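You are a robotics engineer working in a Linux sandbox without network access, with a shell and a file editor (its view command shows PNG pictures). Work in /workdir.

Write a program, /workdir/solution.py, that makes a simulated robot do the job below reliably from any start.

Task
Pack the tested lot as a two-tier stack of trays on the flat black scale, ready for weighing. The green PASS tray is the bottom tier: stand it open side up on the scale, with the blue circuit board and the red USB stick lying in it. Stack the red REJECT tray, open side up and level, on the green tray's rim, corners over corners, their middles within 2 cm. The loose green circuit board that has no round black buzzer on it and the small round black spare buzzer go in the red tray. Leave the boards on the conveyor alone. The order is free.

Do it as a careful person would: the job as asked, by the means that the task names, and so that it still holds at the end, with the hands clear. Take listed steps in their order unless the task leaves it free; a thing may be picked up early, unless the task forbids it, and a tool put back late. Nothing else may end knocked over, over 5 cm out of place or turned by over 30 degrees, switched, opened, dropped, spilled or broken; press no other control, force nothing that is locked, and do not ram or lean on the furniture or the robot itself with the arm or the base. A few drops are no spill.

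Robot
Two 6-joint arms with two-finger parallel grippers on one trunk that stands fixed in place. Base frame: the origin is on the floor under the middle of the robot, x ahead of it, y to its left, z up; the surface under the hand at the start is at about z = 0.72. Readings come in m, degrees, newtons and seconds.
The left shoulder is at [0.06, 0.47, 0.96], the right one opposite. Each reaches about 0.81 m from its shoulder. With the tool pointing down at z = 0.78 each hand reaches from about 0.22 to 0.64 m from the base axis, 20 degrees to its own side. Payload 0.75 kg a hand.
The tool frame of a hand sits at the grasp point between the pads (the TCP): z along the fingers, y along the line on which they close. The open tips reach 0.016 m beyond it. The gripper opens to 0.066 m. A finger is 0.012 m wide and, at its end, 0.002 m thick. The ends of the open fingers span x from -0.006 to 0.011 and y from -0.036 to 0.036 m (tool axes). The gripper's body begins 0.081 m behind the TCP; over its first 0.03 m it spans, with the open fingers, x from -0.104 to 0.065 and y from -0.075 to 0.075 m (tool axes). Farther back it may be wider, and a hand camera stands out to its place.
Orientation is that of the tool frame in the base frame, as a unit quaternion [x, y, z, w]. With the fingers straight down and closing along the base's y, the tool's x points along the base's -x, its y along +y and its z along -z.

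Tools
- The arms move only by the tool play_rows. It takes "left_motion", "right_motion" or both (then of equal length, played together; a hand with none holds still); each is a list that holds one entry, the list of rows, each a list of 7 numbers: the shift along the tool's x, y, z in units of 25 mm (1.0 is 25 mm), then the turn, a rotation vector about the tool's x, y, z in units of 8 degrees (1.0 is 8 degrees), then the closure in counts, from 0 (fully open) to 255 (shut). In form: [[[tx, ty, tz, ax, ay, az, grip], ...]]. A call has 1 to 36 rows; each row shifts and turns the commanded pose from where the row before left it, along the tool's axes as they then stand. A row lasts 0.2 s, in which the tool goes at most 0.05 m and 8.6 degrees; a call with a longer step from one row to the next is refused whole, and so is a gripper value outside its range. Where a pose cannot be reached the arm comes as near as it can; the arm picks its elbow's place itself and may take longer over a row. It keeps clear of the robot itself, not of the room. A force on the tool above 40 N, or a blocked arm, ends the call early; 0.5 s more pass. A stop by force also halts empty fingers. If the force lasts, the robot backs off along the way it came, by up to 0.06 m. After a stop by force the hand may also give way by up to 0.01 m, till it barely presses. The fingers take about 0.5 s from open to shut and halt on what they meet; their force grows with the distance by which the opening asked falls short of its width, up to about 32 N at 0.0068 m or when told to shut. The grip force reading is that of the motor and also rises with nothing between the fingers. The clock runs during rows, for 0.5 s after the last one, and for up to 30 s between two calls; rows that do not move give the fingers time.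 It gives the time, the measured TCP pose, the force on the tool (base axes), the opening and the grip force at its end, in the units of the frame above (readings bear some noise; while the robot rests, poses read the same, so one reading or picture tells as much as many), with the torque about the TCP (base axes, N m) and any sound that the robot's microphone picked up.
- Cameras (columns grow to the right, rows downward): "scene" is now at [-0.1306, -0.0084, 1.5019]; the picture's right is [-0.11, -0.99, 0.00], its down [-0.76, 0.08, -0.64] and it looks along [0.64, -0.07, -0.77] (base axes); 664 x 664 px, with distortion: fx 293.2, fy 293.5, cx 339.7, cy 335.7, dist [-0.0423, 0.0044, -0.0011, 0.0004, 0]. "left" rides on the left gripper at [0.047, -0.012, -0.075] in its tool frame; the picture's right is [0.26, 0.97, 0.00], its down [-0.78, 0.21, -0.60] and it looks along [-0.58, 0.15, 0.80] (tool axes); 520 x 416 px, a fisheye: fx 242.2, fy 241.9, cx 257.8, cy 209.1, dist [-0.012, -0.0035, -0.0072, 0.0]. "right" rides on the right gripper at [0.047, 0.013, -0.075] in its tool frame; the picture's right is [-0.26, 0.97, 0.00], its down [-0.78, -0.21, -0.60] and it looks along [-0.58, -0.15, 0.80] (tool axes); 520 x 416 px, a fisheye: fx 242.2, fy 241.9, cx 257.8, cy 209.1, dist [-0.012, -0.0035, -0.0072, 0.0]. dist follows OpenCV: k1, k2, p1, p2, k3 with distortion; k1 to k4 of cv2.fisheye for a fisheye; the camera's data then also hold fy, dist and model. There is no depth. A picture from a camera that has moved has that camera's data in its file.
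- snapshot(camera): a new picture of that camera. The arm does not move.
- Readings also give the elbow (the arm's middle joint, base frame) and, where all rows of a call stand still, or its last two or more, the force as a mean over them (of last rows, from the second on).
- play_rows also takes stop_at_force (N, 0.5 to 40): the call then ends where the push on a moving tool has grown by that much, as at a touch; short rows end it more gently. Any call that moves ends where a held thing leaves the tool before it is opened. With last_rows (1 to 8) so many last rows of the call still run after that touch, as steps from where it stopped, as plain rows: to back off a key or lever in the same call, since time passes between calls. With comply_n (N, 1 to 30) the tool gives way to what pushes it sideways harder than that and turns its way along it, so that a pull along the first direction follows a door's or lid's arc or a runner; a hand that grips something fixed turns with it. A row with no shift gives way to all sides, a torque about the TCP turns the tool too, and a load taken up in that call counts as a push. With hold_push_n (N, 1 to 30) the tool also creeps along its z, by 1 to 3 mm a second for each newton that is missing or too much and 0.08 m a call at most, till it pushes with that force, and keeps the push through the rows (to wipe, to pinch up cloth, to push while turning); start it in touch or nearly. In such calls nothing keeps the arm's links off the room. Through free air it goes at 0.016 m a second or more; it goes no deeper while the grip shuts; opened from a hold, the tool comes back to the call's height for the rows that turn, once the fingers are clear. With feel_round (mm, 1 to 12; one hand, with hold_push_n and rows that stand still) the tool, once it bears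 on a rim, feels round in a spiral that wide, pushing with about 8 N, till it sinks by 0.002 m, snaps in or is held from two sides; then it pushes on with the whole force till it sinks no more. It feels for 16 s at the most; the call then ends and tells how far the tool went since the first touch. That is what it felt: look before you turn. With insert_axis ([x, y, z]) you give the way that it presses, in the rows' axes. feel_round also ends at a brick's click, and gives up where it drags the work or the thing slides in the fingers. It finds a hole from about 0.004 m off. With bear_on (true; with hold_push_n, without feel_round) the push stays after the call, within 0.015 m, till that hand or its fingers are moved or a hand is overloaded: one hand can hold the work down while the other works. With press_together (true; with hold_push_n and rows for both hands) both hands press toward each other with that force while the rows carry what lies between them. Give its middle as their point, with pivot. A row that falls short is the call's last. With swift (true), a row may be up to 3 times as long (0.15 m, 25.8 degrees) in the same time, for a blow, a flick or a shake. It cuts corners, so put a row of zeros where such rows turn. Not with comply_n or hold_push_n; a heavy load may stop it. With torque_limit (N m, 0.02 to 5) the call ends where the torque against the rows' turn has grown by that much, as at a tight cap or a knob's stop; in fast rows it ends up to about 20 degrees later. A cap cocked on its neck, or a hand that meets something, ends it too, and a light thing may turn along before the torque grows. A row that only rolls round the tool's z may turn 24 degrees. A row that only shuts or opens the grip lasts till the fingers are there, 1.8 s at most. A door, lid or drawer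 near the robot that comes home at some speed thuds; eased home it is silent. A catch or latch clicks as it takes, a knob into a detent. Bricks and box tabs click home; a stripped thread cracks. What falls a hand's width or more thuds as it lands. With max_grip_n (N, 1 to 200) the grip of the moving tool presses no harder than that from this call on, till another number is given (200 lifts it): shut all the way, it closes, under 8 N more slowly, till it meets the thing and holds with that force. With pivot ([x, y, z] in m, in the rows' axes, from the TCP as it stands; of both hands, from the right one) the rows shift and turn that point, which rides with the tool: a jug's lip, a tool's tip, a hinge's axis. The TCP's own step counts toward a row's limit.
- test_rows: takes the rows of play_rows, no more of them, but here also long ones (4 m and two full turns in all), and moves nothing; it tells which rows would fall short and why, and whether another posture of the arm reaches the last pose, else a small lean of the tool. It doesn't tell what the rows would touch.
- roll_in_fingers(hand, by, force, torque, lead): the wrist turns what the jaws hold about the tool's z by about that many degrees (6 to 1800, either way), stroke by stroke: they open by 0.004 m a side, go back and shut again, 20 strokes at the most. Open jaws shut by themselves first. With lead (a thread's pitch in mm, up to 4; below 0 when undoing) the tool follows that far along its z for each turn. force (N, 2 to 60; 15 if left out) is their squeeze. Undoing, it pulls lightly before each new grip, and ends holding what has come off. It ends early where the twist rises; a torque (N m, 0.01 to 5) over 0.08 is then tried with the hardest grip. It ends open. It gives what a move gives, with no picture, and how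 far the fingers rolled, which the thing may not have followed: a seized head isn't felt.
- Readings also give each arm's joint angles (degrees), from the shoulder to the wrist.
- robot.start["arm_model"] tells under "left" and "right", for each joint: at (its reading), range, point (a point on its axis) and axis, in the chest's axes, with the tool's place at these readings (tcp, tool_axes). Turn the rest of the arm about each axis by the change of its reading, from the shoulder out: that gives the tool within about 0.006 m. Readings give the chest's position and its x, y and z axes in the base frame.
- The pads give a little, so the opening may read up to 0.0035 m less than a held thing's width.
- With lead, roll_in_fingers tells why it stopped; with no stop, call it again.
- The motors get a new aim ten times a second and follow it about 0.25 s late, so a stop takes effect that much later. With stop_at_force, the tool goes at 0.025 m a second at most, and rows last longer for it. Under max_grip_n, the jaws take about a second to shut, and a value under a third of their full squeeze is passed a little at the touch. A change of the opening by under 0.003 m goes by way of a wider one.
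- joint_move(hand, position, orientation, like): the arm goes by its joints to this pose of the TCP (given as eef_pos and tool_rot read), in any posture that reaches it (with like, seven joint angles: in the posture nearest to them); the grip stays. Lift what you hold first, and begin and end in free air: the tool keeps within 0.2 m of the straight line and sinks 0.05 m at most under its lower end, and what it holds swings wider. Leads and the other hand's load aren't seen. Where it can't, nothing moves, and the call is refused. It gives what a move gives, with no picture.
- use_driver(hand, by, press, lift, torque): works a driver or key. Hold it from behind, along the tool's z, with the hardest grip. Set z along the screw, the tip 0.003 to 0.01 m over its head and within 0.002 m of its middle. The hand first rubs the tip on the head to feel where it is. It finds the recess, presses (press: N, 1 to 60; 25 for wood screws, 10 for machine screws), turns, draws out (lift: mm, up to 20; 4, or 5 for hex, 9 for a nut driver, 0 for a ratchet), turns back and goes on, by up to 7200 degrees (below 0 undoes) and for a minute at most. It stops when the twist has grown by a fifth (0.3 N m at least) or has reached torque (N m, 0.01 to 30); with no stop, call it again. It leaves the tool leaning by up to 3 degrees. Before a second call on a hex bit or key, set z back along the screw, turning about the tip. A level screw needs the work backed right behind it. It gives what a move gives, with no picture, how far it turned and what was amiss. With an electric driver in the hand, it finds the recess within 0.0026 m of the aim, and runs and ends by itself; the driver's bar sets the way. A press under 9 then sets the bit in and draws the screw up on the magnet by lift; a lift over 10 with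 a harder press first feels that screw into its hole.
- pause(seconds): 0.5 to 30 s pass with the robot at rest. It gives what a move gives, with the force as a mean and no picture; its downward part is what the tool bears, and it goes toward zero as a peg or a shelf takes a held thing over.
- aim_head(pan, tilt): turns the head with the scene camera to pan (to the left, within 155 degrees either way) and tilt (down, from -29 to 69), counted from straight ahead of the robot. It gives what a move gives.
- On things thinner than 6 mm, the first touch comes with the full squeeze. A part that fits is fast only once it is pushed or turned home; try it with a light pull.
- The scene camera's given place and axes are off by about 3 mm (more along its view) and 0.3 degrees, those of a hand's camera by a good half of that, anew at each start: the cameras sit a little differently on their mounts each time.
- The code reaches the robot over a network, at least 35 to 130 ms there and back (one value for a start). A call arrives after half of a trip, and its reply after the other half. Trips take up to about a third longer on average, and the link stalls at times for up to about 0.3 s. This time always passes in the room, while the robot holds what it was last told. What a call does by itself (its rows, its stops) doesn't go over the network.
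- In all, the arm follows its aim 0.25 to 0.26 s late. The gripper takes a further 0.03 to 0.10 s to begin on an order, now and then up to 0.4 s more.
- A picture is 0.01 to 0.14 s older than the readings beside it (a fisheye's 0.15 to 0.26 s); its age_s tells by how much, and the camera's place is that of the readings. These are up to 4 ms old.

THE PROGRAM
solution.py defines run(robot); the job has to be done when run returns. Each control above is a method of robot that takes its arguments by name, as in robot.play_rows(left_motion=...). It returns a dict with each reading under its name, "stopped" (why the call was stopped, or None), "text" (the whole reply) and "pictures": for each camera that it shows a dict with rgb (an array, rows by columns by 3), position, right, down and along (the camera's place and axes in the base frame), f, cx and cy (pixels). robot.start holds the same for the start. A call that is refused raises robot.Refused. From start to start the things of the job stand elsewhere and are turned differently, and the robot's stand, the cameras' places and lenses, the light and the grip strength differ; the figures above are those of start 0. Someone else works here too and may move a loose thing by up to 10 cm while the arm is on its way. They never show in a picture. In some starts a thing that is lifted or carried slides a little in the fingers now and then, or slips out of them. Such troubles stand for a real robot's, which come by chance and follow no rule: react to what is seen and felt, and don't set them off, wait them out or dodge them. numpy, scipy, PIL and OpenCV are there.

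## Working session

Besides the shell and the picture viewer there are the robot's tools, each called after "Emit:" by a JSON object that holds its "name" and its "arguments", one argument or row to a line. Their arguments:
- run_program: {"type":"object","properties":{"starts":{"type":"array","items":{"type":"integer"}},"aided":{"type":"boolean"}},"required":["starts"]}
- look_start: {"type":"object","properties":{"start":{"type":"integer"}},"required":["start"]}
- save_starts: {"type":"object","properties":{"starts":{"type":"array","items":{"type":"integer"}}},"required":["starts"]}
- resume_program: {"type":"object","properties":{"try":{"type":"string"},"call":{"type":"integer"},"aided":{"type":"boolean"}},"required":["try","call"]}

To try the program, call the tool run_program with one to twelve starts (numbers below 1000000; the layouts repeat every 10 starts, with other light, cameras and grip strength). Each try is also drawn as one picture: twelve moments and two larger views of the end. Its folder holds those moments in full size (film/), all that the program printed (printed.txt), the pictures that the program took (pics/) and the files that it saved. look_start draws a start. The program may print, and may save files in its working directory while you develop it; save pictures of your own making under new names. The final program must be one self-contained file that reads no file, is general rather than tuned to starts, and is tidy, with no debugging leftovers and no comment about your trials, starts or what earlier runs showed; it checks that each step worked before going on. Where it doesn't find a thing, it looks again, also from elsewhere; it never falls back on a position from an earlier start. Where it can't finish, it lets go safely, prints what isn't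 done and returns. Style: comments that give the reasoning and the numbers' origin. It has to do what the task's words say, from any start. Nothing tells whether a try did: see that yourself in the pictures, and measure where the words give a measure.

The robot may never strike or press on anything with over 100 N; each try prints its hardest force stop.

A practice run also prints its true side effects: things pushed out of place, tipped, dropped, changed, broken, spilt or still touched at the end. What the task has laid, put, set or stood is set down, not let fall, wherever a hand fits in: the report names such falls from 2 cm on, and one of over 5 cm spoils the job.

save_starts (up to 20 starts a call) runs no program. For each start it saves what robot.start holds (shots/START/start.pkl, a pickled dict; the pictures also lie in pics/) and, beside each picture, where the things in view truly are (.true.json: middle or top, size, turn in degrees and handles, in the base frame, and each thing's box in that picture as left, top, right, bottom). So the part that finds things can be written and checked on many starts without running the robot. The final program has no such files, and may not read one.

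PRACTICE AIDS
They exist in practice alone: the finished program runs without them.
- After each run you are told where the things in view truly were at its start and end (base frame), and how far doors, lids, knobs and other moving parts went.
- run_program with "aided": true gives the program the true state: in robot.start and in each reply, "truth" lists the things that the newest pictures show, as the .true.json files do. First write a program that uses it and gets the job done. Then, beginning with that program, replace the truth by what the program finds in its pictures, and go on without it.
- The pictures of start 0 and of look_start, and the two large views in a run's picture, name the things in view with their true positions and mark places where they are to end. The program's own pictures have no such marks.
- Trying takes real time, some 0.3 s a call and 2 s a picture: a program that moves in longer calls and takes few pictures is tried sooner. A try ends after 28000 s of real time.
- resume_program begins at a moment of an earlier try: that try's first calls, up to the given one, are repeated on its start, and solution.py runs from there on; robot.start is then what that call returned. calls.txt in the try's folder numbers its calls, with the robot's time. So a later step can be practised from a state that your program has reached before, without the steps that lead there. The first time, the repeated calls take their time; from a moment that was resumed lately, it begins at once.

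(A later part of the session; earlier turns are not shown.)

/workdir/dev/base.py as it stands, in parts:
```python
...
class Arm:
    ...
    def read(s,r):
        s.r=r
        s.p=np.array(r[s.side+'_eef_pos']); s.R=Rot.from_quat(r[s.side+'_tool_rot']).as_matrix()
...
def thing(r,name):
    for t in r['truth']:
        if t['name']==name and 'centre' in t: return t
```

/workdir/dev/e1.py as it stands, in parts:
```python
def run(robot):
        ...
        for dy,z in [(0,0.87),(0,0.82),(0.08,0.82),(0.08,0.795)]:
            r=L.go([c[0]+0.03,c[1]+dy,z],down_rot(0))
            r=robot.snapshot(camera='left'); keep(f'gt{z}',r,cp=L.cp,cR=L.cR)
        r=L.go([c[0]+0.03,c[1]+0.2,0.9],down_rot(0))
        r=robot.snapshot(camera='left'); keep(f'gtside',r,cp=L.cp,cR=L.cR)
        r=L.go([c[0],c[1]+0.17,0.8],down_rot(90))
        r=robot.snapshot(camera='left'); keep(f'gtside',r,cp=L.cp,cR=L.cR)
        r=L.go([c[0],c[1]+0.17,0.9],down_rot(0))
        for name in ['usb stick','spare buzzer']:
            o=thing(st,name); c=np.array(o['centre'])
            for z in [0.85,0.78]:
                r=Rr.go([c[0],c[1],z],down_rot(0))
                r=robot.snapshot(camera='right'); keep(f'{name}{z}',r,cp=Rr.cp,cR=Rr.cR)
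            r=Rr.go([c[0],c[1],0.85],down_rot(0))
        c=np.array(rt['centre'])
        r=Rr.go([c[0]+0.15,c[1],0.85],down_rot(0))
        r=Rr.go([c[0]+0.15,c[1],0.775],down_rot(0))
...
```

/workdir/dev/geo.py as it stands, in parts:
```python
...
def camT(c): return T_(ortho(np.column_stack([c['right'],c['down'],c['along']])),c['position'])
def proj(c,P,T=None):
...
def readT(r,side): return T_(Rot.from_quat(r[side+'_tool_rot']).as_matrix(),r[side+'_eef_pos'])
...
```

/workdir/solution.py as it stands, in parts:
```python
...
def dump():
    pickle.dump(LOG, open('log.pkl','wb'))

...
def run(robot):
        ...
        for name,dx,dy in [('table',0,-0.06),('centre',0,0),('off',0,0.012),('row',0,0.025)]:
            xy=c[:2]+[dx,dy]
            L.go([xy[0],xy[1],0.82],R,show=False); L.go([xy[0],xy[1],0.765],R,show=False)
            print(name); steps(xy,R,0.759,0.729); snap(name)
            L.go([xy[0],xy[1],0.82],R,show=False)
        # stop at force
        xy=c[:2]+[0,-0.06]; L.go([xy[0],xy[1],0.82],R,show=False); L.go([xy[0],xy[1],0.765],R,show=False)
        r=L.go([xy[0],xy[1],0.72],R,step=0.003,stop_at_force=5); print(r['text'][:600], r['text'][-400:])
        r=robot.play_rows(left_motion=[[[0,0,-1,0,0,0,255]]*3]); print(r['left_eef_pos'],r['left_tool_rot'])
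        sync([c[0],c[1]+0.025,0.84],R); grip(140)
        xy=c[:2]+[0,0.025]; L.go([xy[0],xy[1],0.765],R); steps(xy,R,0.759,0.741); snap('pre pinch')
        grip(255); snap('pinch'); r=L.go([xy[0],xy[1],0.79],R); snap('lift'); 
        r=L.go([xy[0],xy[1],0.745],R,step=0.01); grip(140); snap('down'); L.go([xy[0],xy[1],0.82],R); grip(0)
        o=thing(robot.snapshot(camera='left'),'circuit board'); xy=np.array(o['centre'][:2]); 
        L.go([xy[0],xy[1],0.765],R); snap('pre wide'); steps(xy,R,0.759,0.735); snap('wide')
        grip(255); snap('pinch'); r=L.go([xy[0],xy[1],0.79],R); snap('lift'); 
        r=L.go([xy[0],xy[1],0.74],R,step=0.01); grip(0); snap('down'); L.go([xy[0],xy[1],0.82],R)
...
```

```bash
cd /workdir; python3 -c "
import cv2,numpy as np
d='runs/004_start7/pics/'
ims=[]
for n in ['101','088','018']:
    im=cv2.imread(d+n+'_left.png')[116:416]; im=(255*np.clip(im/150.,0,1)**0.6).astype(np.uint8)
    im=cv2.resize(im,None,fx=2,fy=2,interpolation=cv2.INTER_CUBIC)
    for x in range(0,520,50): cv2.line(im,(2*x,0),(2*x,8),(0,0,255),1); cv2.putText(im,str(x),(2*x+2,18),0,0.4,(0,0,255),1)
    for y in range(150,416,50): cv2.line(im,(0,2*(y-116)),(8,2*(y-116)),(0,0,255),1); cv2.putText(im,str(y),(10,2*(y-116)+4),0,0.4,(0,0,255),1)
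    ims.append(im)
cv2.imwrite('v/b.png',np.vstack(ims[:2]))"
```

```text
(no output)
```

View /workdir/v/b.png

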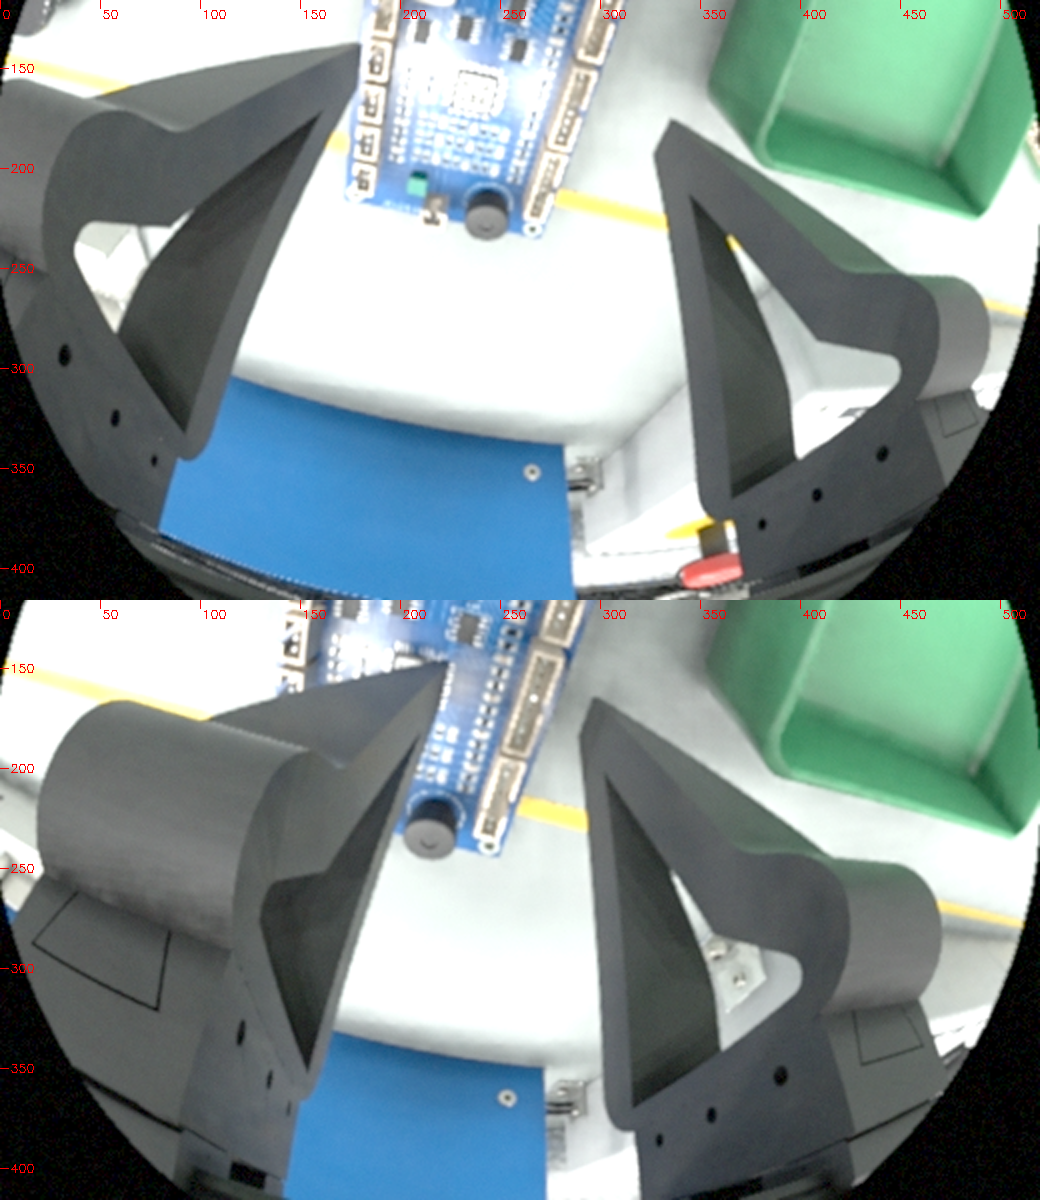

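```bash
cd /workdir/dev; cat > a4.py <<'E'
from geo import *
np.set_printoptions(precision=1,suppress=True,linewidth=190)
st=pickle.load(open('../shots/7/start.pkl','rb')); c=st['pictures']['left']
M=np.linalg.inv(readT(st,'left'))@camT(c); print(M[:3,3]*1000)
N=None
P={'tip+':[(360,43),(672,120),(447,60),(595,97)],'tip-':[(355,85),(655,155),N,(580,137)],'apex':[(322,112),(691,192),(420,133),(605,173)],
'concave':[(185,131),(848,271),(340,168),(750,252)],'base':[(190,458),(712,518),(305,497),(620,530)],
's1':[(64,355),(882,453),(241,432),(780,476)],'s2':[(115,417),(817,495),(269,480),(711,515)],'s3':[(154,461),(762,524),(289,510),(659,540)],
'kbase in':[(48,275),(917,400),(232,350),(820,413)],'kbase out':[N,(975,390),(45,282),(918,398)],'ktop in':[(105,111),(905,275),(305,150),(800,255)],'ktop out':[N,(960,280),(120,100),(900,265)],'meet':[(90,97),(907,273),(210,121),(835,258)]}
G=[(-1,.0659),(1,.0659),(-1,.0301),(1,.0301)]
for k,obs in P.items():
    f=lambda p:np.concatenate([proj(c,[p[0],s*(g/2+p[1]),p[2]],M)-((np.array(o)+.5)/2-.5+[0,116]) for o,(s,g) in zip(obs,G) if o])
    r=least_squares(f,[0,0.0,0.0]); print(k,r.x*1000,r.fun)
E
python3 a4.py
```

```text
[ 46.8 -12.6 -75.1]
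tip+ [ 6.7  2.1 19.9] [ 2.4  0.7 -0.3 -0.9 -0.5  0.4  2.6  0.6]
tip- [-4.7  2.9 21.8] [ 1.7  1.  -0.8 -0.3  2.8  0.1]
apex [ 0.5  3.2 -0.3] [ 2.2  0.3 -0.8  0.5 -0.1 -0.5  2.5  0.6]
concave [ 19.2   7.1 -39.5] [-0.9  0.9 -0.6 -0.7  0.4 -0.2  0.3 -0.3]
base [-27.    9.7 -58.1] [ 2.6  1.1  0.5  1.  -0.7 -0.7  1.7 -0.8]
s1 [ 10.9   9.4 -63.3] [ 3.6  1.5 -0.   0.1 -0.7 -0.1  3.2 -0.8]
s2 [ -1.6   9.3 -63.2] [ 3.1  1.8 -0.2 -0.1 -0.6 -0.6  3.  -0.5]
s3 [-13.9   9.1 -63.4] [ 2.9  0.7 -0.1  0.5 -0.5 -0.6  2.6  0.1]
kbase in [ 18.3   9.4 -60.2] [ 2.9  1.1 -0.6 -0.1 -0.4 -0.2  3.3 -0.1]
kbase out [ 18.9  27.3 -61. ] [-1.1 -0.1  0.9 -1.3  1.6  2.2]
ktop in [ 25.4   8.4 -46.7] [ 9.5  0.7  0.1  0.3 -1.9  0.6  7.7  1.5]
ktop out [ 24.9  29.  -44.2] [-1.7 -0.8  0.5 -0.   1.9  0.9]
meet [ 20.9  21.5 -39.3] [ 0.5  0.5 -0.4 -1.2 -0.2  1.2  1.4 -0.8]
```

```bash
cd /workdir; mkdir -p src; cat > src/p1_geometry.py <<'E'
import itertools

import cv2
import numpy as np
from scipy.spatial import ConvexHull
from scipy.spatial.transform import Rotation

MM = 0.001
DEG = np.pi / 180


# ---------------------------------------------------------------- geometry

def pose(p=(0, 0, 0), R=None):
    T = np.eye(4)
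    T[:3, 3] = p
    if R is not None:
        T[:3, :3] = R
    return T


def turn(x=0.0, y=0.0, z=0.0):
    """Rotation matrix of a rotation vector."""
    return cv2.Rodrigues(np.array([x, y, z], float))[0]


def flat(x, y, z, yaw=0.0):
    return pose((x, y, z), turn(z=yaw))


def raised(T, dz):
    return pose((0, 0, dz)) @ T


def inv(T):
    return pose(-T[:3, :3].T @ T[:3, 3], T[:3, :3].T)


def apply(T, points):
    return np.asarray(points, float) @ T[:3, :3].T + T[:3, 3]


def minus(A, B):
    """Shift and turn (base axes) that take pose B to pose A."""
    return np.r_[A[:3, 3] - B[:3, 3], Rotation.from_matrix(A[:3, :3] @ B[:3, :3].T).as_rotvec()]


def plus(T, d):
    return pose(T[:3, 3] + d[:3], turn(*d[3:]) @ T[:3, :3])


def yaw_of(T):
    return np.arctan2(T[1, 0], T[0, 0])


def tilt_of(T):
    return np.arccos(np.clip(T[2, 2], -1, 1))


def levelled(T, z=None):
    return flat(T[0, 3], T[1, 3], T[2, 3] if z is None else z, yaw_of(T))


def wrap(angle, period=2 * np.pi):
    return (angle + period / 2) % period - period / 2


def apart(A, B):
    return np.linalg.norm(A[:2, 3] - B[:2, 3])


def orthonormal(M):
    u, _, vt = np.linalg.svd(np.asarray(M, float))
    return u @ vt


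def box(low, high):
    return np.array(list(itertools.product(*zip(low, high))), float)


class Solid:
    """A convex body, to ask what it hides from a camera."""

    def __init__(self, corners, margin=0.0):
        planes = np.unique(ConvexHull(corners).equations.round(6), axis=0)
        self.normals, self.offsets = planes[:, :3], planes[:, 3] - margin

    def hides(self, eye, points):
        start = self.normals @ eye + self.offsets
        rate = (points - eye) @ self.normals.T
        t = -start / np.where(np.abs(rate) < 1e-9, 1e-9, rate)
        enter = np.where(rate < 0, t, 0).max(-1)
        leave = np.where(rate >= 0, t, 1).min(-1)
        return enter < np.minimum(leave, 1)
E
cat > src/p2_vision.py <<'E'


# ---------------------------------------------------------------- things

class Thing:
    """A thing of the job. Its frame: middle of the underside, x along its length, z up."""

    def __init__(self, name, colour, size, outline_z):
        self.name, self.colour = name, colour
        self.size = np.array(size) * MM
        self.outline_z = np.array(outline_z) * MM
        self.corners = box(self.size * [-.5, -.5, 0], self.size * [.5, .5, 1])
        self.pose = None

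    def outline(self, eye):
        """Points on the silhouette seen from eye, with their tangents and outward normals."""
        half = self.size[:2] / 2
        points, tangents, normals = [], [], []
        for axis, sign in itertools.product((0, 1), (-1, 1)):
            n, t = np.eye(3)[axis] * sign, np.eye(3)[1 - axis]
            span = half[1 - axis] - self.corner
            for s in np.linspace(-span, span, int(2 * span / self.pitch) + 2):
                p = n * half[axis] + t * s
                p[2] = self.outline_z[0 if n @ (eye - p) > 0 else 1]
                points.append(p), tangents.append(t), normals.append(n)
        return np.array(points), np.array(tangents), np.array(normals)

    corner, pitch = 7 * MM, 5 * MM
    parts = ()


class Board(Thing):
    corner, pitch = 2 * MM, 3 * MM
    parts = [Solid(box((-38 * MM, s * 22 * MM, 5 * MM), (38 * MM, s * 28 * MM, 12 * MM))) for s in (-1, 1)]


# ---------------------------------------------------------------- pictures

def finger_solids(gap, margin):
    wedge = [(-7, 0, 18), (8, 0, 18), (-7, 3, 18), (8, 3, 18), (21, 5, -39), (21, 23, -39),
             (-28, 7, -58), (-28, 28, -58)]
    base = box((-22, 6, -85), (27, 30, -40))
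    return [Solid((np.array(part) * MM + (0, gap / 2, 0)) * (1, side, 1), margin)
            for part in (wedge, base) for side in (-1, 1)]


class View:
    """One picture with its lens, its place and what stands in its way."""

    def __init__(self, picture, gain=None, place=None):
        self.lens = picture
        axes = np.column_stack([picture[k] for k in ("right", "down", "along")])
        self.place = pose(picture["position"], orthonormal(axes)) if place is None else place
        self.blockers = []
        self.rgb = picture["rgb"].astype(np.float32)
        if gain is not None:
            self.rgb *= np.float32(gain)
        self.maps = {}

    def project(self, points):
        x, y, z = np.moveaxis(apply(inv(self.place), points), -1, 0)
        lens, k = self.lens, self.lens["dist"]
        r = np.hypot(x, y) + 1e-12
        angle = np.arctan2(r, z)
        if lens["model"] == "fisheye":
            a2 = np.minimum(angle, 1.3) ** 2
            s = angle * (1 + a2 * (k[0] + a2 * (k[1] + a2 * (k[2] + a2 * k[3])))) / r
            u, v = x * s, y * s
        else:
            s = np.tan(np.minimum(angle, 1.1)) / r
            a, b = x * s, y * s
            r2 = a * a + b * b
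            s = 1 + r2 * (k[0] + r2 * (k[1] + r2 * k[4]))
            u = a * s + 2 * k[2] * a * b + k[3] * (r2 + 2 * a * a)
            v = b * s + k[2] * (r2 + 2 * b * b) + 2 * k[3] * a * b
        return np.stack([lens["f"] * u + lens["cx"], lens["fy"] * v + lens["cy"]], -1)

    def shows(self, points):
        uv = self.project(points)
        h, w = self.rgb.shape[:2]
        ok = (uv > 3).all(-1) & (uv < (w - 4, h - 4)).all(-1)
        if self.lens["model"] == "fisheye":
            ok &= np.linalg.norm(uv - (self.lens["cx"], self.lens["cy"]), axis=-1) < 0.48 * w
        for place, solid in self.blockers:
            back = inv(place)
            ok[ok] = ~solid.hides(apply(back, self.place[:3, 3]), apply(back, points[ok]))
        return ok

    def map(self, colour):
        if colour not in self.maps:
            r, g, b = np.moveaxis(self.rgb, -1, 0)
            self.maps[colour] = {"red": lambda: r - np.maximum(g, b),
                                 "green": lambda: np.minimum(g - r, 1.3 * (g - b)),
                                 "blue": lambda: b - (r + g) / 2,
                                 "dark": lambda: -(r + g + b) / 3}[colour]()
        return self.maps[colour]

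    @staticmethod
    def sample(image, uv):
        uv = uv.astype(np.float32)
        return cv2.remap(image, uv[..., 0], uv[..., 1], cv2.INTER_LINEAR, borderMode=cv2.BORDER_REPLICATE)


def find_edges(view, thing, T, reach):
    """Search across each visible outline point for the place where the thing's colour ends."""
    eye = apply(inv(T), view.place[:3, 3])
    points, tangents, normals = thing.outline(eye)
    seen = view.shows(apply(T, points))
    for part in thing.parts:
        seen &= ~part.hides(eye, points)
    points, tangents, normals = points[seen], tangents[seen], normals[seen]
    if len(points) < 4:
        return None
    uv, ahead, out = (view.project(apply(T, points + d * MM)) for d in (0, tangents, normals))
    along = (ahead - uv) / np.linalg.norm(ahead - uv, axis=1, keepdims=True)
    across = along[:, ::-1] * (1, -1)
    across *= np.sign(((out - uv) * across).sum(1, keepdims=True))
    steps = np.arange(-reach - 3, reach + 3.1, 0.5)
    line = uv[:, None] + across[:, None] * steps[:, None]
    profile = np.mean([view.sample(view.map(thing.colour), line + along[:, None] * s)
                       for s in (-1.5, -0.5, 0.5, 1.5)], axis=0)
    taps = np.arange(-6, 7)
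    kernel = -taps * np.exp(-taps ** 2 / 8.0)
    fall = cv2.filter2D(profile, -1, np.float32(kernel / kernel[:6].sum())[None])[:, 5:-5]
    steps = steps[5:-5]
    peak = (fall[:, 1:-1] >= fall[:, :-2]) & (fall[:, 1:-1] >= fall[:, 2:])
    best = 1 + np.argmax(peak * fall[:, 1:-1] * (1 - 0.5 * (steps[1:-1] / reach) ** 2), axis=1)
    rows = np.arange(len(points))
    a, b, c = fall[rows, best - 1], fall[rows, best], fall[rows, best + 1]
    offset = steps[best] + 0.25 * np.clip((a - c) / np.minimum(a - 2 * b + c, -1e-6), -1, 1)
    weight = np.clip((b - 4) / 8, 0, 1) * peak[rows, best - 1]
    return points, across, uv + across * offset[:, None], weight


class Fit:
    def __init__(self, T=None, share=0.0, count=0, spread=None):
        self.pose, self.share, self.count, self.spread = T, share, count, spread


def fit_outline(view, thing, guess, sigma, reaches=(14, 10, 6, 4, 3, 2.5)):
    """Pose at which the thing's outline lies on the colour edges (robust Gauss-Newton)."""
    T, prior = guess, np.diag(1 / np.square(sigma))
    for reach in reaches:
        edges = find_edges(view, thing, T, reach)
        if edges is None:
            return Fit()
        points, across, found, weight = edges

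        def misfit(U):
            return ((view.project(apply(U, points)) - found) * across).sum(1)

        for scale in np.geomspace(reach / 2, max(reach / 6, 0.5), 4):
            r = misfit(T)
            J = np.column_stack([(misfit(plus(T, d)) - r) / 1e-5 for d in np.eye(6) * 1e-5])
            w = weight / (1 + (r / scale) ** 2) ** 2 / (2 * scale) ** 2
            H = J.T @ (J * w[:, None]) + prior
            T = plus(T, -np.linalg.solve(H, J.T @ (w * r) + prior @ minus(T, guess)))
    good = (np.abs(misfit(T)) < 1.2) & (weight > 0.3)
    fit = Fit(T, good.mean(), int(good.sum()), np.sqrt(np.diag(np.linalg.inv(H))))
    fit.debug = (points, found, good, misfit(T))
    return fit
E
cat > dev/lib.py <<'E'
import glob,pickle,json,os,sys
for f in sorted(glob.glob('/workdir/src/p*.py')): exec(compile(open(f).read(),f,'exec'))
np.set_printoptions(precision=1,suppress=True,linewidth=190)
def readT(r,side): return pose(r[side+'_eef_pos'],Rotation.from_quat(r[side+'_tool_rot']).as_matrix())
def true_pose(t):
    yaw=t['yaw']+(90 if t['size'][1]>t['size'][0] else 0)
    return flat(t['centre'][0],t['centre'][1],t['foot_top_z'][0],yaw*DEG)
def truths(i):
    d={}
    for c in ['scene','left','right']:
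        for t in json.load(open(f'/workdir/shots/{i}/pics/000_{c}.true.json'))['things']:
            if 'size' in t and 'centre' in t: d[t['name']]=t
    return d
def mmdeg(d): return np.r_[d[:3]*1000,d[3:]/DEG]
def draw(view,fits,fx=2):
    im=cv2.resize(view.lens['rgb'][...,::-1].copy(),None,fx=fx,fy=fx,interpolation=cv2.INTER_CUBIC)
    for f in fits:
        if f.pose is None: continue
        p,found,good,r=f.debug
        for a,b,g in zip(view.project(apply(f.pose,p)),found,good):
            cv2.circle(im,tuple(np.round((a+.5)*fx-.5).astype(int)),1,(0,255,255) if g else (255,0,255),-1)
    return im
E
cat > dev/a5.py <<'E'
from lib import *
TH={'pass tray':Thing('g','green',(160,120,35),(0,35)),'reject tray':Thing('r','red',(160,120,35),(0,35)),'circuit board':Board('b','blue',(94,62,12),(3.5,5)),'circuit board without a buzzer':Board('gb','green',(94,62,12),(3.5,5))}
def hand_err(view,Th,Tfit,Ttrue):
    Ttrue_h=Ttrue@inv(Tfit)@Th
    d=minus(Ttrue_h,Th); return d
def gain_of(pic):
    a=pic['rgb'].reshape(-1,3).astype(float); m=a.mean(1); s=(a.max(1)-a.min(1))/(m+1)
    k=(m>90)&(m<235)&(s<0.2); c=np.median(a[k],0); return 160/c
if __name__=='__main__':
  for run,si in [('002_start0',0),('003_start7',7)]:
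    log=pickle.load(open(f'../runs/{run}/log.pkl','rb')); st=pickle.load(open(f'../shots/{si}/start.pkl','rb')); tr=truths(si)
    for r in log[1:(100 if si==0 else 85):(1 if si==0 else 3)]:
        side=list(r['pictures'])[0]; M=inv(readT(st,side))@View(st['pictures'][side]).place
        v=View(r['pictures'][side],gain_of(st['pictures'][side])); Th=v.place@inv(M); v.blockers=[(Th,s) for s in finger_solids(0.066,2*MM)]
        for n,t in TH.items():
            if si==7 and n!='circuit board': continue
            T0=true_pose(tr[n]); f=fit_outline(v,t,T0,np.array([.02,.02,.015,4*DEG,4*DEG,10*DEG]),(25,18,14,10,6,4,3,2.5))
            if f.count>40 and f.spread[3:].max()<1.5*DEG: print(r['tag'][:9].ljust(9),n[:20].ljust(20),'%.2f'%f.share,f.count,mmdeg(hand_err(v,Th,f.pose,T0)),mmdeg(f.spread))
E
cd dev; python3 a5.py
```

```text
blue0.78  circuit board        0.96 102 [ 0.9 -1.5  3.6 -2.2 -0.9  2.8] [0.2 0.1 0.5 1.4 0.7 0.2]
blue0.765 circuit board        0.93 99 [ 0.6 -1.3  3.2 -2.4 -0.8  2.8] [0.1 0.1 0.4 1.2 0.6 0.2]
green0.78 circuit board withou 0.75 79 [ 2.7  0.1  3.3 -2.  -1.5  3.6] [0.1 0.2 0.6 1.3 0.8 0.3]
green0.76 circuit board withou 0.69 73 [ 2.5  0.3  3.6 -1.9 -1.5  3.9] [0.1 0.1 0.5 1.3 0.6 0.2]
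gt0.87    pass tray            1.00 97 [-1.   1.2  0.9 -2.1 -0.4  2.9] [0.2 0.1 0.3 0.7 0.6 0.2]
gt0.82    pass tray            1.00 77 [-0.1 -3.1  4.1 -2.  -0.5  3. ] [0.2 0.1 0.3 0.7 0.5 0.2]
gt0.82    circuit board        0.93 70 [-1.1 -4.4  2.4 -1.3 -1.3  3.1] [1.9 0.4 2.  1.3 0.7 0.5]
gt0.82    circuit board        0.88 88 [-17.8  -7.1  32.2  -2.1   1.4   2.8] [1.3 0.2 1.2 1.4 0.6 0.4]
gtside    circuit board withou 0.93 64 [-0.1 -0.3  1.9 -1.4 -0.7  2.7] [0.3 1.3 1.2 1.2 1.1 0.7]
j0        circuit board        0.76 81 [-0.4  2.8  1.5 -1.6  0.6  2.3] [0.1 0.1 0.5 1.4 0.8 0.3]
j0        circuit board        0.72 76 [-0.8  2.6  1.2 -1.4  0.1  2.2] [0.2 0.1 0.6 1.3 0.8 0.3]
j0        circuit board        0.73 77 [-0.8  2.2  1.4 -1.1  0.4  2.3] [0.2 0.1 0.5 1.3 0.7 0.2]
j0        circuit board        0.86 81 [-1.3  2.2  0.9 -1.2 -0.4  2. ] [0.1 0.2 0.4 1.2 0.6 0.3]
j0        circuit board        0.81 76 [-1.4  2.2  1.  -1.3 -0.3  2. ] [0.1 0.2 0.5 1.3 0.7 0.3]
j1        circuit board        0.76 81 [-0.5  3.1  1.2 -1.7  0.4  2.3] [0.1 0.1 0.5 1.4 0.8 0.2]
j1        circuit board        0.78 83 [-0.4  2.9  1.  -1.7  0.6  2.3] [0.1 0.1 0.5 1.4 0.7 0.2]
j1        circuit board        0.70 65 [-0.3  2.1  1.4 -1.1  0.6  2.2] [0.1 0.2 0.4 1.2 0.6 0.3]
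j1        circuit board        0.68 64 [-0.2  2.1  1.7 -1.1  0.6  2.2] [0.1 0.2 0.4 1.2 0.6 0.3]
j2        circuit board        0.71 75 [-0.3  2.4  1.5 -1.2  0.6  2.4] [0.1 0.1 0.5 1.2 0.7 0.2]
j2        circuit board        0.71 75 [-0.1  2.5  1.6 -1.3  0.6  2.3] [0.1 0.1 0.5 1.3 0.7 0.2]
j2        circuit board        0.67 62 [-0.2  2.   1.6 -1.   0.5  2.1] [0.1 0.2 0.4 1.2 0.6 0.3]
j2        circuit board        0.69 61 [-0.7  2.2  1.3 -1.2  0.3  1.9] [0.1 0.2 0.4 1.1 0.5 0.3]
j3        circuit board        0.67 63 [-0.5  2.1  1.7 -0.9  0.6  2.3] [0.1 0.2 0.4 1.2 0.6 0.3]
j3        circuit board        0.71 75 [-0.7  1.7  1.6 -0.7  0.4  2.3] [0.1 0.1 0.5 1.2 0.6 0.2]
j3        circuit board        0.71 68 [-0.6  1.9  1.8 -1.1  0.7  2.4] [0.1 0.1 0.4 1.2 0.6 0.2]
j3        circuit board        0.72 66 [-0.4  2.2  1.5 -1.2  0.3  2. ] [0.1 0.2 0.4 1.1 0.6 0.3]
j3        circuit board        0.71 65 [-0.5  2.2  1.4 -1.4  0.3  2. ] [0.1 0.2 0.4 1.1 0.6 0.3]
j4        circuit board        0.73 66 [-0.6  2.1  1.5 -1.1  0.2  2. ] [0.1 0.2 0.4 1.2 0.6 0.3]
j4        circuit board        0.76 67 [-0.9  2.2  1.3 -1.4  0.3  1.8] [0.1 0.2 0.4 1.2 0.5 0.3]
j4        circuit board        0.69 65 [-0.4  2.   1.5 -1.   0.6  2.3] [0.1 0.2 0.4 1.3 0.6 0.3]
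j4        circuit board        0.72 76 [-0.1  2.   1.6 -0.9  0.6  2.4] [0.1 0.1 0.4 1.2 0.6 0.2]
j4        circuit board        0.71 68 [ 0.3  1.9  1.4 -1.3  0.5  2.3] [0.1 0.1 0.4 1.3 0.6 0.2]
j5        circuit board        0.67 63 [-0.5  2.2  1.3 -1.2  0.5  2.2] [0.1 0.2 0.5 1.2 0.7 0.3]
j5        circuit board        0.67 63 [-0.5  2.2  1.5 -1.2  0.5  2.2] [0.1 0.2 0.5 1.2 0.6 0.3]
j5        circuit board        0.69 66 [-0.4  2.2  1.6 -1.1  0.6  2.2] [0.1 0.2 0.5 1.2 0.6 0.3]
j5        circuit board        0.72 68 [-0.7  2.2  1.2 -1.3  0.4  2.2] [0.1 0.2 0.5 1.3 0.6 0.3]
```

```bash
cd /workdir/dev; cat > a6.py <<'E'
from a5 import *
for side in ['left','right','scene']:
  for si in range(20):
    st=pickle.load(open(f'../shots/{si}/start.pkl','rb')); tr=truths(si)
    v=View(st['pictures'][side],gain_of(st['pictures'][side]))
    if side!='scene': Th=readT(st,side); v.blockers=[(Th,s) for s in finger_solids(0.066,2*MM)]
    out=[]
    for n,t in TH.items():
        T0=true_pose(tr[n])
        if side=='scene':
            f=fit_outline(v,t,T0,np.array([.02,.02,.001,.2*DEG,.2*DEG,10*DEG]),(4,3,2.5))
            out.append('%.2f %s'%(f.share,mmdeg(minus(f.pose,T0))[[0,1,5]])); continue
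        if 'tray' not in n: continue
        f=fit_outline(v,t,T0,np.array([.02,.02,.015,4*DEG,4*DEG,10*DEG]),(25,18,14,10,6,4,3,2.5))
        if f.count>60 and f.spread[3:].max()<2.5*DEG and f.share>0.8: out.append('%s %.2f %s'%(n[:4],f.share,mmdeg(hand_err(v,Th,f.pose,T0))))
    if out: print(side,si,'; '.join(out))
E
python3 a6.py
```

```text
left 0 pass 1.00 [-8.2 -0.6  0.4 -2.8 -1.4  2.3]
left 1 pass 1.00 [ 4.9  4.9 -2.   2.   1.3 -3.1]
left 4 pass 1.00 [ 3.1  2.9  2.2  0.8  0.2 -3.2]
left 5 pass 1.00 [ 5.   7.1 -1.4  2.5 -0.7 -1. ]
left 6 pass 1.00 [-2.4 -2.   2.6 -1.4 -0.1 -0. ]
left 7 pass 1.00 [-1.2  2.7 -0.2 -1.2  1.2  1.9]
left 9 pass 1.00 [ 0.1 -5.4  2.3  0.7 -0.8 -4.2]
left 10 pass 0.89 [ -8.8 -18.2  -0.5   1.1  -1.    2.6]
left 11 pass 1.00 [ 4.5  2.  -0.3  2.2  1.8 -2.9]
left 12 pass 1.00 [ 7.3  5.4  0.   2.5  0.4 -2.4]
left 14 pass 1.00 [ 1.2  2.2  1.7  0.8  0.1 -3.1]
left 15 pass 1.00 [ 1.1  5.4  1.2  3.  -0.4 -0.5]
left 16 pass 1.00 [-2.3 -2.2  1.9 -1.8  1.1 -0. ]
left 17 pass 1.00 [ 3.  -1.1  1.7 -0.1  2.6  1.8]
left 19 pass 1.00 [ 1.3 -1.3  0.8 -0.5 -1.1 -4.3]
right 0 reje 1.00 [ 4.  10.  -6.2 -4.6 -1.8  2.9]
right 1 reje 1.00 [10.8 10.9 -4.4 -4.   0.2  1.3]
right 2 pass 1.00 [  3.6 -13.1  -6.6   1.2   0.7   0.7]; reje 1.00 [-0.   9.4 -4.8 -2.5  0.1  0.6]
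right 5 reje 1.00 [ 1.2  7.2  0.2 -0.7 -0.3 -2.7]
right 6 reje 0.92 [-8.8 -9.7 23.   0.6 -1.7 -1.1]
right 7 reje 1.00 [ 3.5  9.4 -6.8 -1.8  0.3 -0.3]
right 8 reje 1.00 [-0.6 13.6 -5.7 -4.2 -2.6 -1.6]
right 9 reje 1.00 [ 15.7   5.3 -10.6  -6.5   1.3   0. ]
right 11 reje 0.96 [-16.6  -7.5  10.4   1.7  -4.    3.1]
right 12 reje 1.00 [ 5.  11.5 -5.1 -3.   1.6  0.3]
right 13 reje 1.00 [ 3.6 21.  -3.8 -2.4 -2.1 -1.5]
right 14 reje 1.00 [-2.3 14.8 -0.6  2.8  2.1 -3.6]
right 15 reje 1.00 [-1.9  3.2  1.4 -0.5 -1.1 -2.5]
right 16 reje 1.00 [ 6.6  7.9 -6.4 -5.3 -0.1 -2.2]
right 17 reje 1.00 [ 3.6 12.5 -6.  -2.4  0.5 -0.5]
right 18 reje 1.00 [-2.1 12.  -5.  -4.2 -2.9 -1.4]
right 19 reje 1.00 [ 6.9  5.5 -3.8 -6.2  0.2  0. ]
scene 0 0.82 [ 2.4  3.8 -0. ]; 0.80 [ 5.9 -1.1 -0.9]; 0.71 [-3.2  0.2 -4.2]; 0.73 [-2.1 -1.5  0.6]
scene 1 0.87 [ 7.4  0.5 -0.3]; 0.87 [ 6.2 -4.1 -0.1]; 0.73 [ 3.2 -5.2 -0.6]; 0.69 [ 2.2 -0.8 -0.6]
scene 2 0.86 [-0.3 -0.3  0.8]; 0.57 [-0.6 -2.5 -0.2]; 0.84 [-5.8  0.4  0.1]; 0.82 [-2.7 -5.1 -0.5]
scene 3 0.55 [1.5 3.4 0.3]; 0.84 [ 3.9  2.4 -0.1]; 0.82 [-4.5  4.  -1.6]; 0.95 [-2.9  0.1  0.7]
scene 4 0.84 [11.1  7.1  0.1]; 0.86 [10.2  1.8 -0.5]; 0.84 [ 6.9  5.6 -1.7]; 0.67 [ 4.   8.9 -1.3]
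scene 5 0.79 [-1.  -2.4 -0.1]; 0.52 [-1.2 -0.  -0.5]; 0.70 [-5.4 -6.6 -1.6]; 0.64 [-3.5 -1.6  0.5]
scene 6 0.69 [ 3.4 -1.1 -0.6]; 0.64 [ 3.7 -0.1 -0.9]; 0.84 [-1.2 -0.3 -3.6]; 0.86 [-0.3 -2.3 -0.7]
scene 7 1.00 [10.5  0.6 -0. ]; 0.72 [11.1 -7.8 -0.6]; 0.62 [ 7.6 -3.9 -0.5]; 0.80 [ 4.6 -0.9 -0.5]
scene 8 1.00 [0.4 6.9 0.5]; 0.77 [ 4.3 -0.5 -0.2]; 0.67 [-1.5  4.3 -1.7]; 0.72 [-3.6  4.   0.2]
scene 9 0.81 [ 9.5  4.4 -0.3]; 0.86 [11.8 -3.2 -0. ]; 0.68 [5.3 0.1 3. ]; 0.84 [ 3.9  3.9 -1.5]
scene 10 0.83 [11.   0.8  0.1]; 0.85 [ 8.5 -4.6 -0.5]; 0.65 [ 8.5 -2.9 -2.5]; 0.56 [-4.5 -2.7 -2.4]
scene 11 0.87 [ 2.9  7.5 -0.5]; 0.81 [-1.8  0.9 -0.4]; 0.73 [-1.4  1.  -0.7]; 0.70 [-1.5  8.8 -1.2]
scene 12 0.87 [11.2  0.3  0.3]; 0.74 [12.8 -4.7 -0.1]; 0.92 [ 5.9  0.3 -1.3]; 0.86 [ 9.4 -3.1 -0.9]
scene 13 0.59 [1.3 2.4 0.3]; 0.85 [ 4.6 -0.5  0.2]; 0.86 [-4.3  3.3 -1.2]; 0.77 [-2.9 -0.1  2.3]
scene 14 0.85 [ 4.7 -4.4 -0.5]; 0.75 [ 2.3 -8.5 -1. ]; 0.62 [ 3.  -6.5  1. ]; 0.71 [-2.7 -3.7 -1.1]
scene 15 0.82 [ 2.7  3.3 -0.2]; 0.61 [ 3.   1.1 -0. ]; 0.69 [ 1.1  0.  -0.6]; 0.64 [-0.6  5.1  0.2]
scene 16 1.00 [11.5  1.5 -0.5]; 0.76 [10.  -3.4 -1.3]; 0.85 [ 4.3  0.9 -2.2]; 0.89 [ 5.1  0.6 -0.2]
scene 17 0.97 [9.2 1.8 0.4]; 0.85 [ 9.5 -5.3 -0.5]; 0.63 [ 5.2 -2.8 -0.4]; 0.84 [ 2.1 -0.   0.2]
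scene 18 0.99 [ 2.7  4.9 -0.8]; 0.57 [-0.4 -0.8 -1.4]; 0.59 [ 0.8  1.6 -1. ]; 0.44 [ 0.9  2.  -1.5]
scene 19 0.67 [ 4.3  8.8 -0.1]; 0.59 [ 1.4  5.7 -0.4]; 0.73 [-0.4  5.3  0.6]; 0.78 [-0.1  7.9 -1. ]
```

```bash
cd /workdir/dev; cat > a7.py <<'E'
from a5 import *
ims=[]
for side,si,n in [('right',9,'reject tray'),('right',19,'reject tray'),('scene',16,'pass tray'),('scene',9,'reject tray')]:
    st=pickle.load(open(f'../shots/{si}/start.pkl','rb')); tr=truths(si)
    v=View(st['pictures'][side],gain_of(st['pictures'][side])); t=TH[n]; T0=true_pose(tr[n])
    f=fit_outline(v,t,T0,np.array([.02,.02,.015,4*DEG,4*DEG,10*DEG]),(25,18,14,10,6,4,3,2.5)) if side!='scene' else fit_outline(v,t,T0,np.array([.02,.02,.001,.2*DEG,.2*DEG,10*DEG]),(4,3,2.5))
    fx=4 if side!='scene' else 7
    im=draw(v,[f],fx); c=v.project(apply(f.pose,t.corners))
    for a in c: cv2.circle(im,tuple(np.round((a+.5)*fx-.5).astype(int)),3,(255,255,0),1)
    m=(c.mean(0)*fx).astype(int); im=cv2.getRectSubPix(im,(560,500),tuple(m.astype(float))); ims.append(im)
cv2.imwrite('../v/a.png',np.vstack([np.hstack(ims[:2]),np.hstack(ims[2:])]))
E
python3 a7.py
```

```text
(no output)
```

View /workdir/v/a.png

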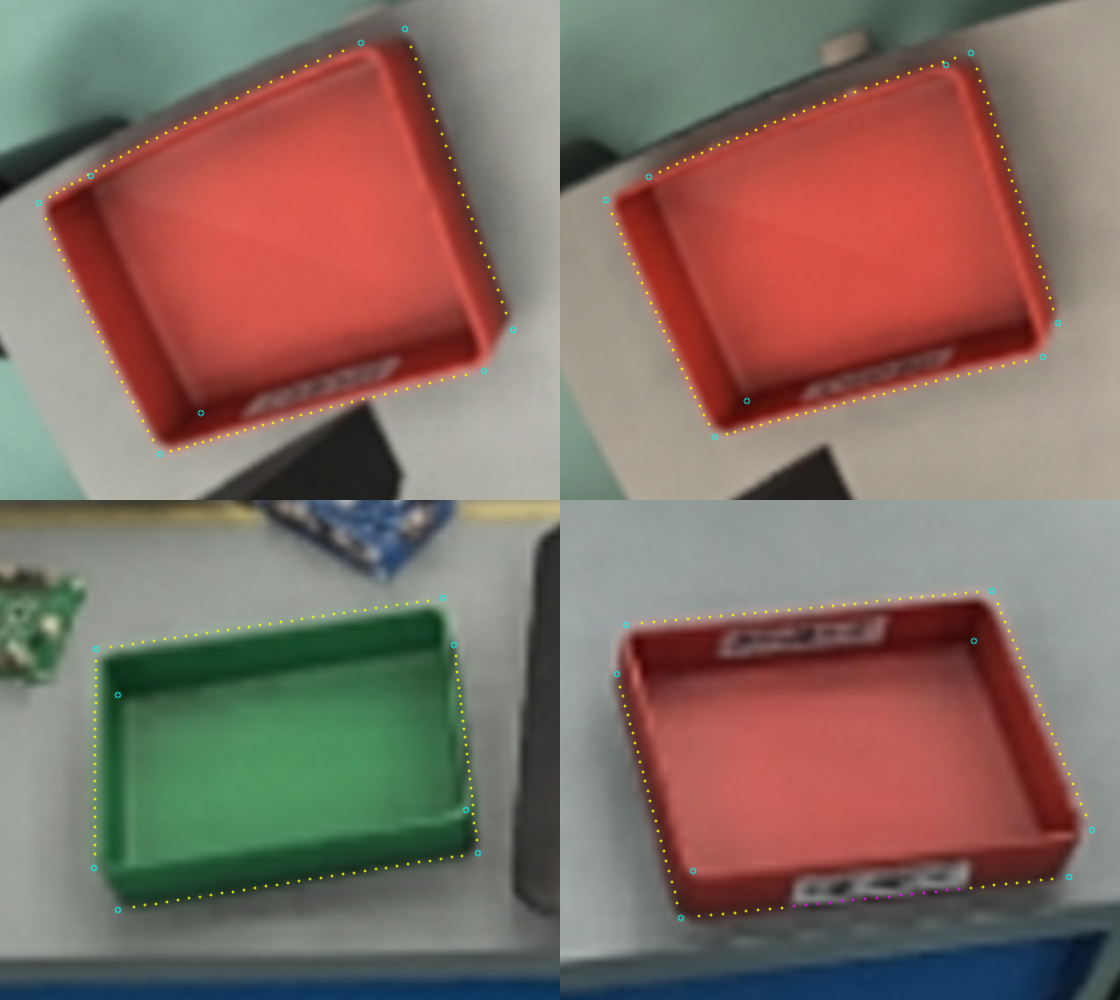

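```bash
cd /workdir; cat > src/p3_arm.py <<'E'


# ---------------------------------------------------------------- arms

JOINTS = [0, 1, 3, 4, 5, 6]


def down(yaw=0.0, lean=0.0):
    """Tool axes with the fingers down. The tool's x (the camera's side) points to yaw; a positive
    lean tips the hand over to that side."""
    return turn(z=yaw) @ turn(y=lean) @ np.diag([1.0, -1.0, -1.0])


class Chain:
    """An arm's kinematics, from robot.start["arm_model"]."""

    def __init__(self, model, chest):
        self.zero = np.array(model["at"])[JOINTS] * DEG
        self.low, self.high = np.array(model["range"])[JOINTS].T * DEG
        self.points = apply(chest, np.array(model["point"])[JOINTS])
        axes = np.array(model["axis"])[JOINTS] @ chest[:3, :3].T
        self.axes = axes / np.linalg.norm(axes, axis=1, keepdims=True)
        self.tool = chest @ pose(model["tcp"], orthonormal(np.transpose(model["tool_axes"])))
        self.shoulder = self.points[1]
        self.wrist = apply(inv(self.tool), self.points[4])

    def forward(self, q):
        """Tool pose, Jacobian and a point on each joint's axis."""
        T, axes, points = np.eye(4), np.empty((6, 3)), np.empty((6, 3))
        for i, angle in enumerate(q - self.zero):
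            axes[i], points[i] = T[:3, :3] @ self.axes[i], T[:3, :3] @ self.points[i] + T[:3, 3]
            R = turn(*self.axes[i] * angle)
            T = T @ pose(self.points[i] - R @ self.points[i], R)
        T = T @ self.tool
        return T, np.vstack([np.cross(axes, T[:3, 3] - points).T, axes.T]), points

    def solve(self, goal, q):
        for _ in range(25):
            T, J, _ = self.forward(q)
            e = minus(goal, T)
            if np.abs(e).max() < 2e-5:
                return q
            step = np.linalg.solve(J.T @ J + 1e-6 * np.eye(6), J.T @ e)
            q = q + step * min(1, 0.3 / np.abs(step).max())
        return None

    def stretch(self, T):
        return np.linalg.norm(apply(T, self.wrist) - self.shoulder)

    def follow(self, path, q):
        """Joint angles along a path, or None where it leaves the arm's reach or range."""
        angles = []
        for T in path:
            q = self.solve(T, q) if self.stretch(T) < 0.603 else None
            if q is None or (q < self.low + 4 * DEG).any() or (q > self.high - 4 * DEG).any() or q[4] < 8 * DEG:
                return None
            angles.append(q)
        return angles


def line(A, B, step, long_way=False):
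    """Poses from A to B that start and end gently. The turn about the vertical is kept apart
    from the rest, so that what is held level stays level."""
    D = B[:3, :3] @ A[:3, :3].T
    yaw = np.arctan2(D[1, 0] - D[0, 1], D[0, 0] + D[1, 1])
    rest = Rotation.from_matrix(turn(z=-yaw) @ D).as_rotvec()
    if long_way:
        yaw -= np.copysign(2 * np.pi, yaw)
    shift = B[:3, 3] - A[:3, 3]
    length = max(np.linalg.norm(shift), np.hypot(yaw, np.linalg.norm(rest)) * 0.22) / step
    n = int(np.ceil(1.25 * length + 1e-9))
    s = np.arange(1, n + 1) / n
    s = s - 0.25 * np.sin(2 * np.pi * s) / (2 * np.pi)
    return [pose(A[:3, 3] + shift * k, turn(z=yaw * k) @ turn(*rest * k) @ A[:3, :3]) for k in s]


class Arm:
    def __init__(self, robot, side):
        start = robot.start
        self.robot, self.side = robot, side
        chest = pose(start["chest position"], np.transpose(start["chest axes"]))
        self.chain = Chain(start["arm_model"][side], chest)
        self.note(start)
        self.mount = inv(self.read) @ View(start["pictures"][side]).place
        self.grip = 0
        self.rising = False
        self.trim = np.zeros((2, 6))
        self.shift, self.twist = np.zeros(3), np.eye(3)
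        self.command = None

    def note(self, reply):
        side = self.side
        self.read = pose(reply[side + "_eef_pos"], Rotation.from_quat(reply[side + "_tool_rot"]).as_matrix())
        self.q = np.array(reply[side + "_joint angles"])[JOINTS] * DEG
        self.gap = reply[side + "_finger_gap"]
        self.push = reply[side + "_force"][2]
        self.reply = reply

    @property
    def hand(self):
        """Where the hand truly is, as far as its camera has told."""
        return pose(self.read[:3, 3] + self.shift, self.read[:3, :3] @ self.twist)

    def as_read(self, T):
        return pose(T[:3, 3] - self.shift, T[:3, :3] @ self.twist.T)

    def lag(self, q, rising):
        lag = self.trim[int(rising)].copy()
        lag[1] += (2.4 if rising else 0.5) * DEG
        return lag

    def resync(self):
        self.command = self.read.copy()
        self.note(self.robot.joint_move(
            hand=self.side, position=self.command[:3, 3].tolist(),
            orientation=Rotation.from_matrix(self.command[:3, :3]).as_quat().tolist()))

    def route(self, A, B, q, step):
        for long_way in (False, True):
            path = line(A, B, step, long_way)
            angles = self.chain.follow(path, q)
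            if angles is not None:
                return path, angles
        return None, None

    def play(self, commands, still=0):
        rows = []
        for T in commands:
            local = inv(self.command) @ T
            rv = Rotation.from_matrix(local[:3, :3]).as_rotvec()
            n = int(np.ceil(max(np.linalg.norm(local[:3, 3]) / 0.048, np.linalg.norm(rv) / (8.3 * DEG), 1e-6)))
            for i in range(n):
                rows.append([*turn(*rv * -i / n) @ local[:3, 3] / n / 0.025, *rv / n / (8 * DEG), self.grip])
            self.command = T
        rows += [[0] * 6 + [self.grip]] * still
        for i in range(0, len(rows), 36):
            reply = self.robot.play_rows(**{self.side + "_motion": [np.array(rows[i:i + 36], float).tolist()]})
            self.note(reply)
            if reply["stopped"]:
                print("STOPPED", reply["stopped"])

    def move(self, *goals, step=30 * MM, within=None):
        commands, at = [], self.read
        q = before = self.chain.solve(at, self.q)
        for goal in goals:
            goal = self.as_read(goal)
            path, angles = self.route(at, goal, q, step)
            if path is None:
                raise Trouble("the %s arm cannot get there" % self.side)
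            for T, new in zip(path, angles):
                if abs(new[1] - q[1]) > 0.02 * DEG:
                    self.rising = new[1] < q[1]
                q = new
                commands.append(plus(T, -self.chain.forward(q)[1] @ self.lag(q, self.rising)))
            at = goal
        self.play(commands)
        now = self.chain.solve(self.read, self.q)
        self.debug = (q, now, before, self.rising, self.lag(q, self.rising))


class Trouble(Exception):
    pass
E
cat > dev/e4.py <<'E'
import pickle
LOG=[]
def true_pose(t):
    yaw=t['yaw']+(90 if t['size'][1]>t['size'][0] else 0)
    return flat(t['centre'][0],t['centre'][1],t['foot_top_z'][0],yaw*DEG)
def run(robot):
    arms={s:Arm(robot,s) for s in('left','right')}; TR={}
    def upd(r):
        for t in r['truth']:
            if 'size' in t and 'centre' in t:
                if t['name'] in TR and np.abs(np.subtract(t['centre'],TR[t['name']]['centre'])).max()>0.003: print('MOVED',t['name'],TR[t['name']]['centre'],t['centre'],t['yaw'],len(LOG))
                TR[t['name']]=t
    upd(robot.start); LOG.append(dict(robot.start)); LAG=[]
    def mv(a,*g):
        try: a.move(*g)
        except Trouble as e: return False
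        LAG.append((a.side,)+a.debug+(a.push,)); return True
    def snap(cam,tag):
        r=robot.snapshot(camera=cam); upd(r)
        LOG.append(dict(tag=tag,cam=cam,pic=r['pictures'][cam],truth=dict(TR),arms={s:(a.read,a.q,a.gap) for s,a in arms.items()}))
    rng=np.random.default_rng(int(robot.start['left_eef_pos'][0]*1e4))
    try:
        for s,a in arms.items():
            a.resync(); mv(a,pose((0.35,0.45*(1 if s=='left' else -1),0.97),down(np.pi)))
        robot.aim_head(pan=0,tilt=55); snap('scene','t55'); robot.aim_head(pan=0,tilt=25); snap('scene','t25')
        for s,names in [('left',['pass tray','circuit board','circuit board without a buzzer','kitchen scale']),('right',['reject tray','usb stick','spare buzzer','kitchen scale'])]:
            a=arms[s]
            for n in names:
                if n not in TR: continue
                T=true_pose(TR[n]); p=T[:3,3]; sh=a.chain.shoulder; back=np.arctan2(sh[1]-p[1],sh[0]-p[0]); todo=[]
                if 'tray' in n:
                    y=back+wrap(yaw_of(T)+np.pi/2-back,np.pi)
                    todo=[(y,0,-0.02,0.87),(y+1.2*rng.choice([-1,1]),0,-0.02,0.92),(back,25*DEG,0.10,0.84),(back+0.8,25*DEG,0.10,0.84),(back-0.8,25*DEG,0.10,0.84)]
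                elif 'scale' in n: todo=[(back,25*DEG,0.08,0.88)]
                else:
                    y=back+wrap(yaw_of(T)-back,np.pi)
                    todo=[(y,0,0,0.86),(y,rng.choice([0,20])*DEG,0,0.80)]
                for yaw,lean,off,z in todo:
                    G=pose((p[0]+off*np.cos(yaw),p[1]+off*np.sin(yaw),z),down(yaw,lean))
                    H=a.hand; H[2,3]=max(H[2,3],0.86); G2=G.copy(); G2[2,3]=max(z,0.86)
                    if mv(a,H,G2,G): snap(s,n)
                    else: print('skip',n,end='; ')
            H=a.hand; H[2,3]=max(H[2,3],0.88)
            mv(a,H,pose((0.35,0.45*(1 if s=='left' else -1),0.97),down(np.pi)))
    finally:
        pickle.dump((LOG,LAG),open('log.pkl','wb'))
E
cat src/p*.py dev/e4.py > solution.py
```

```text
(no output)
```

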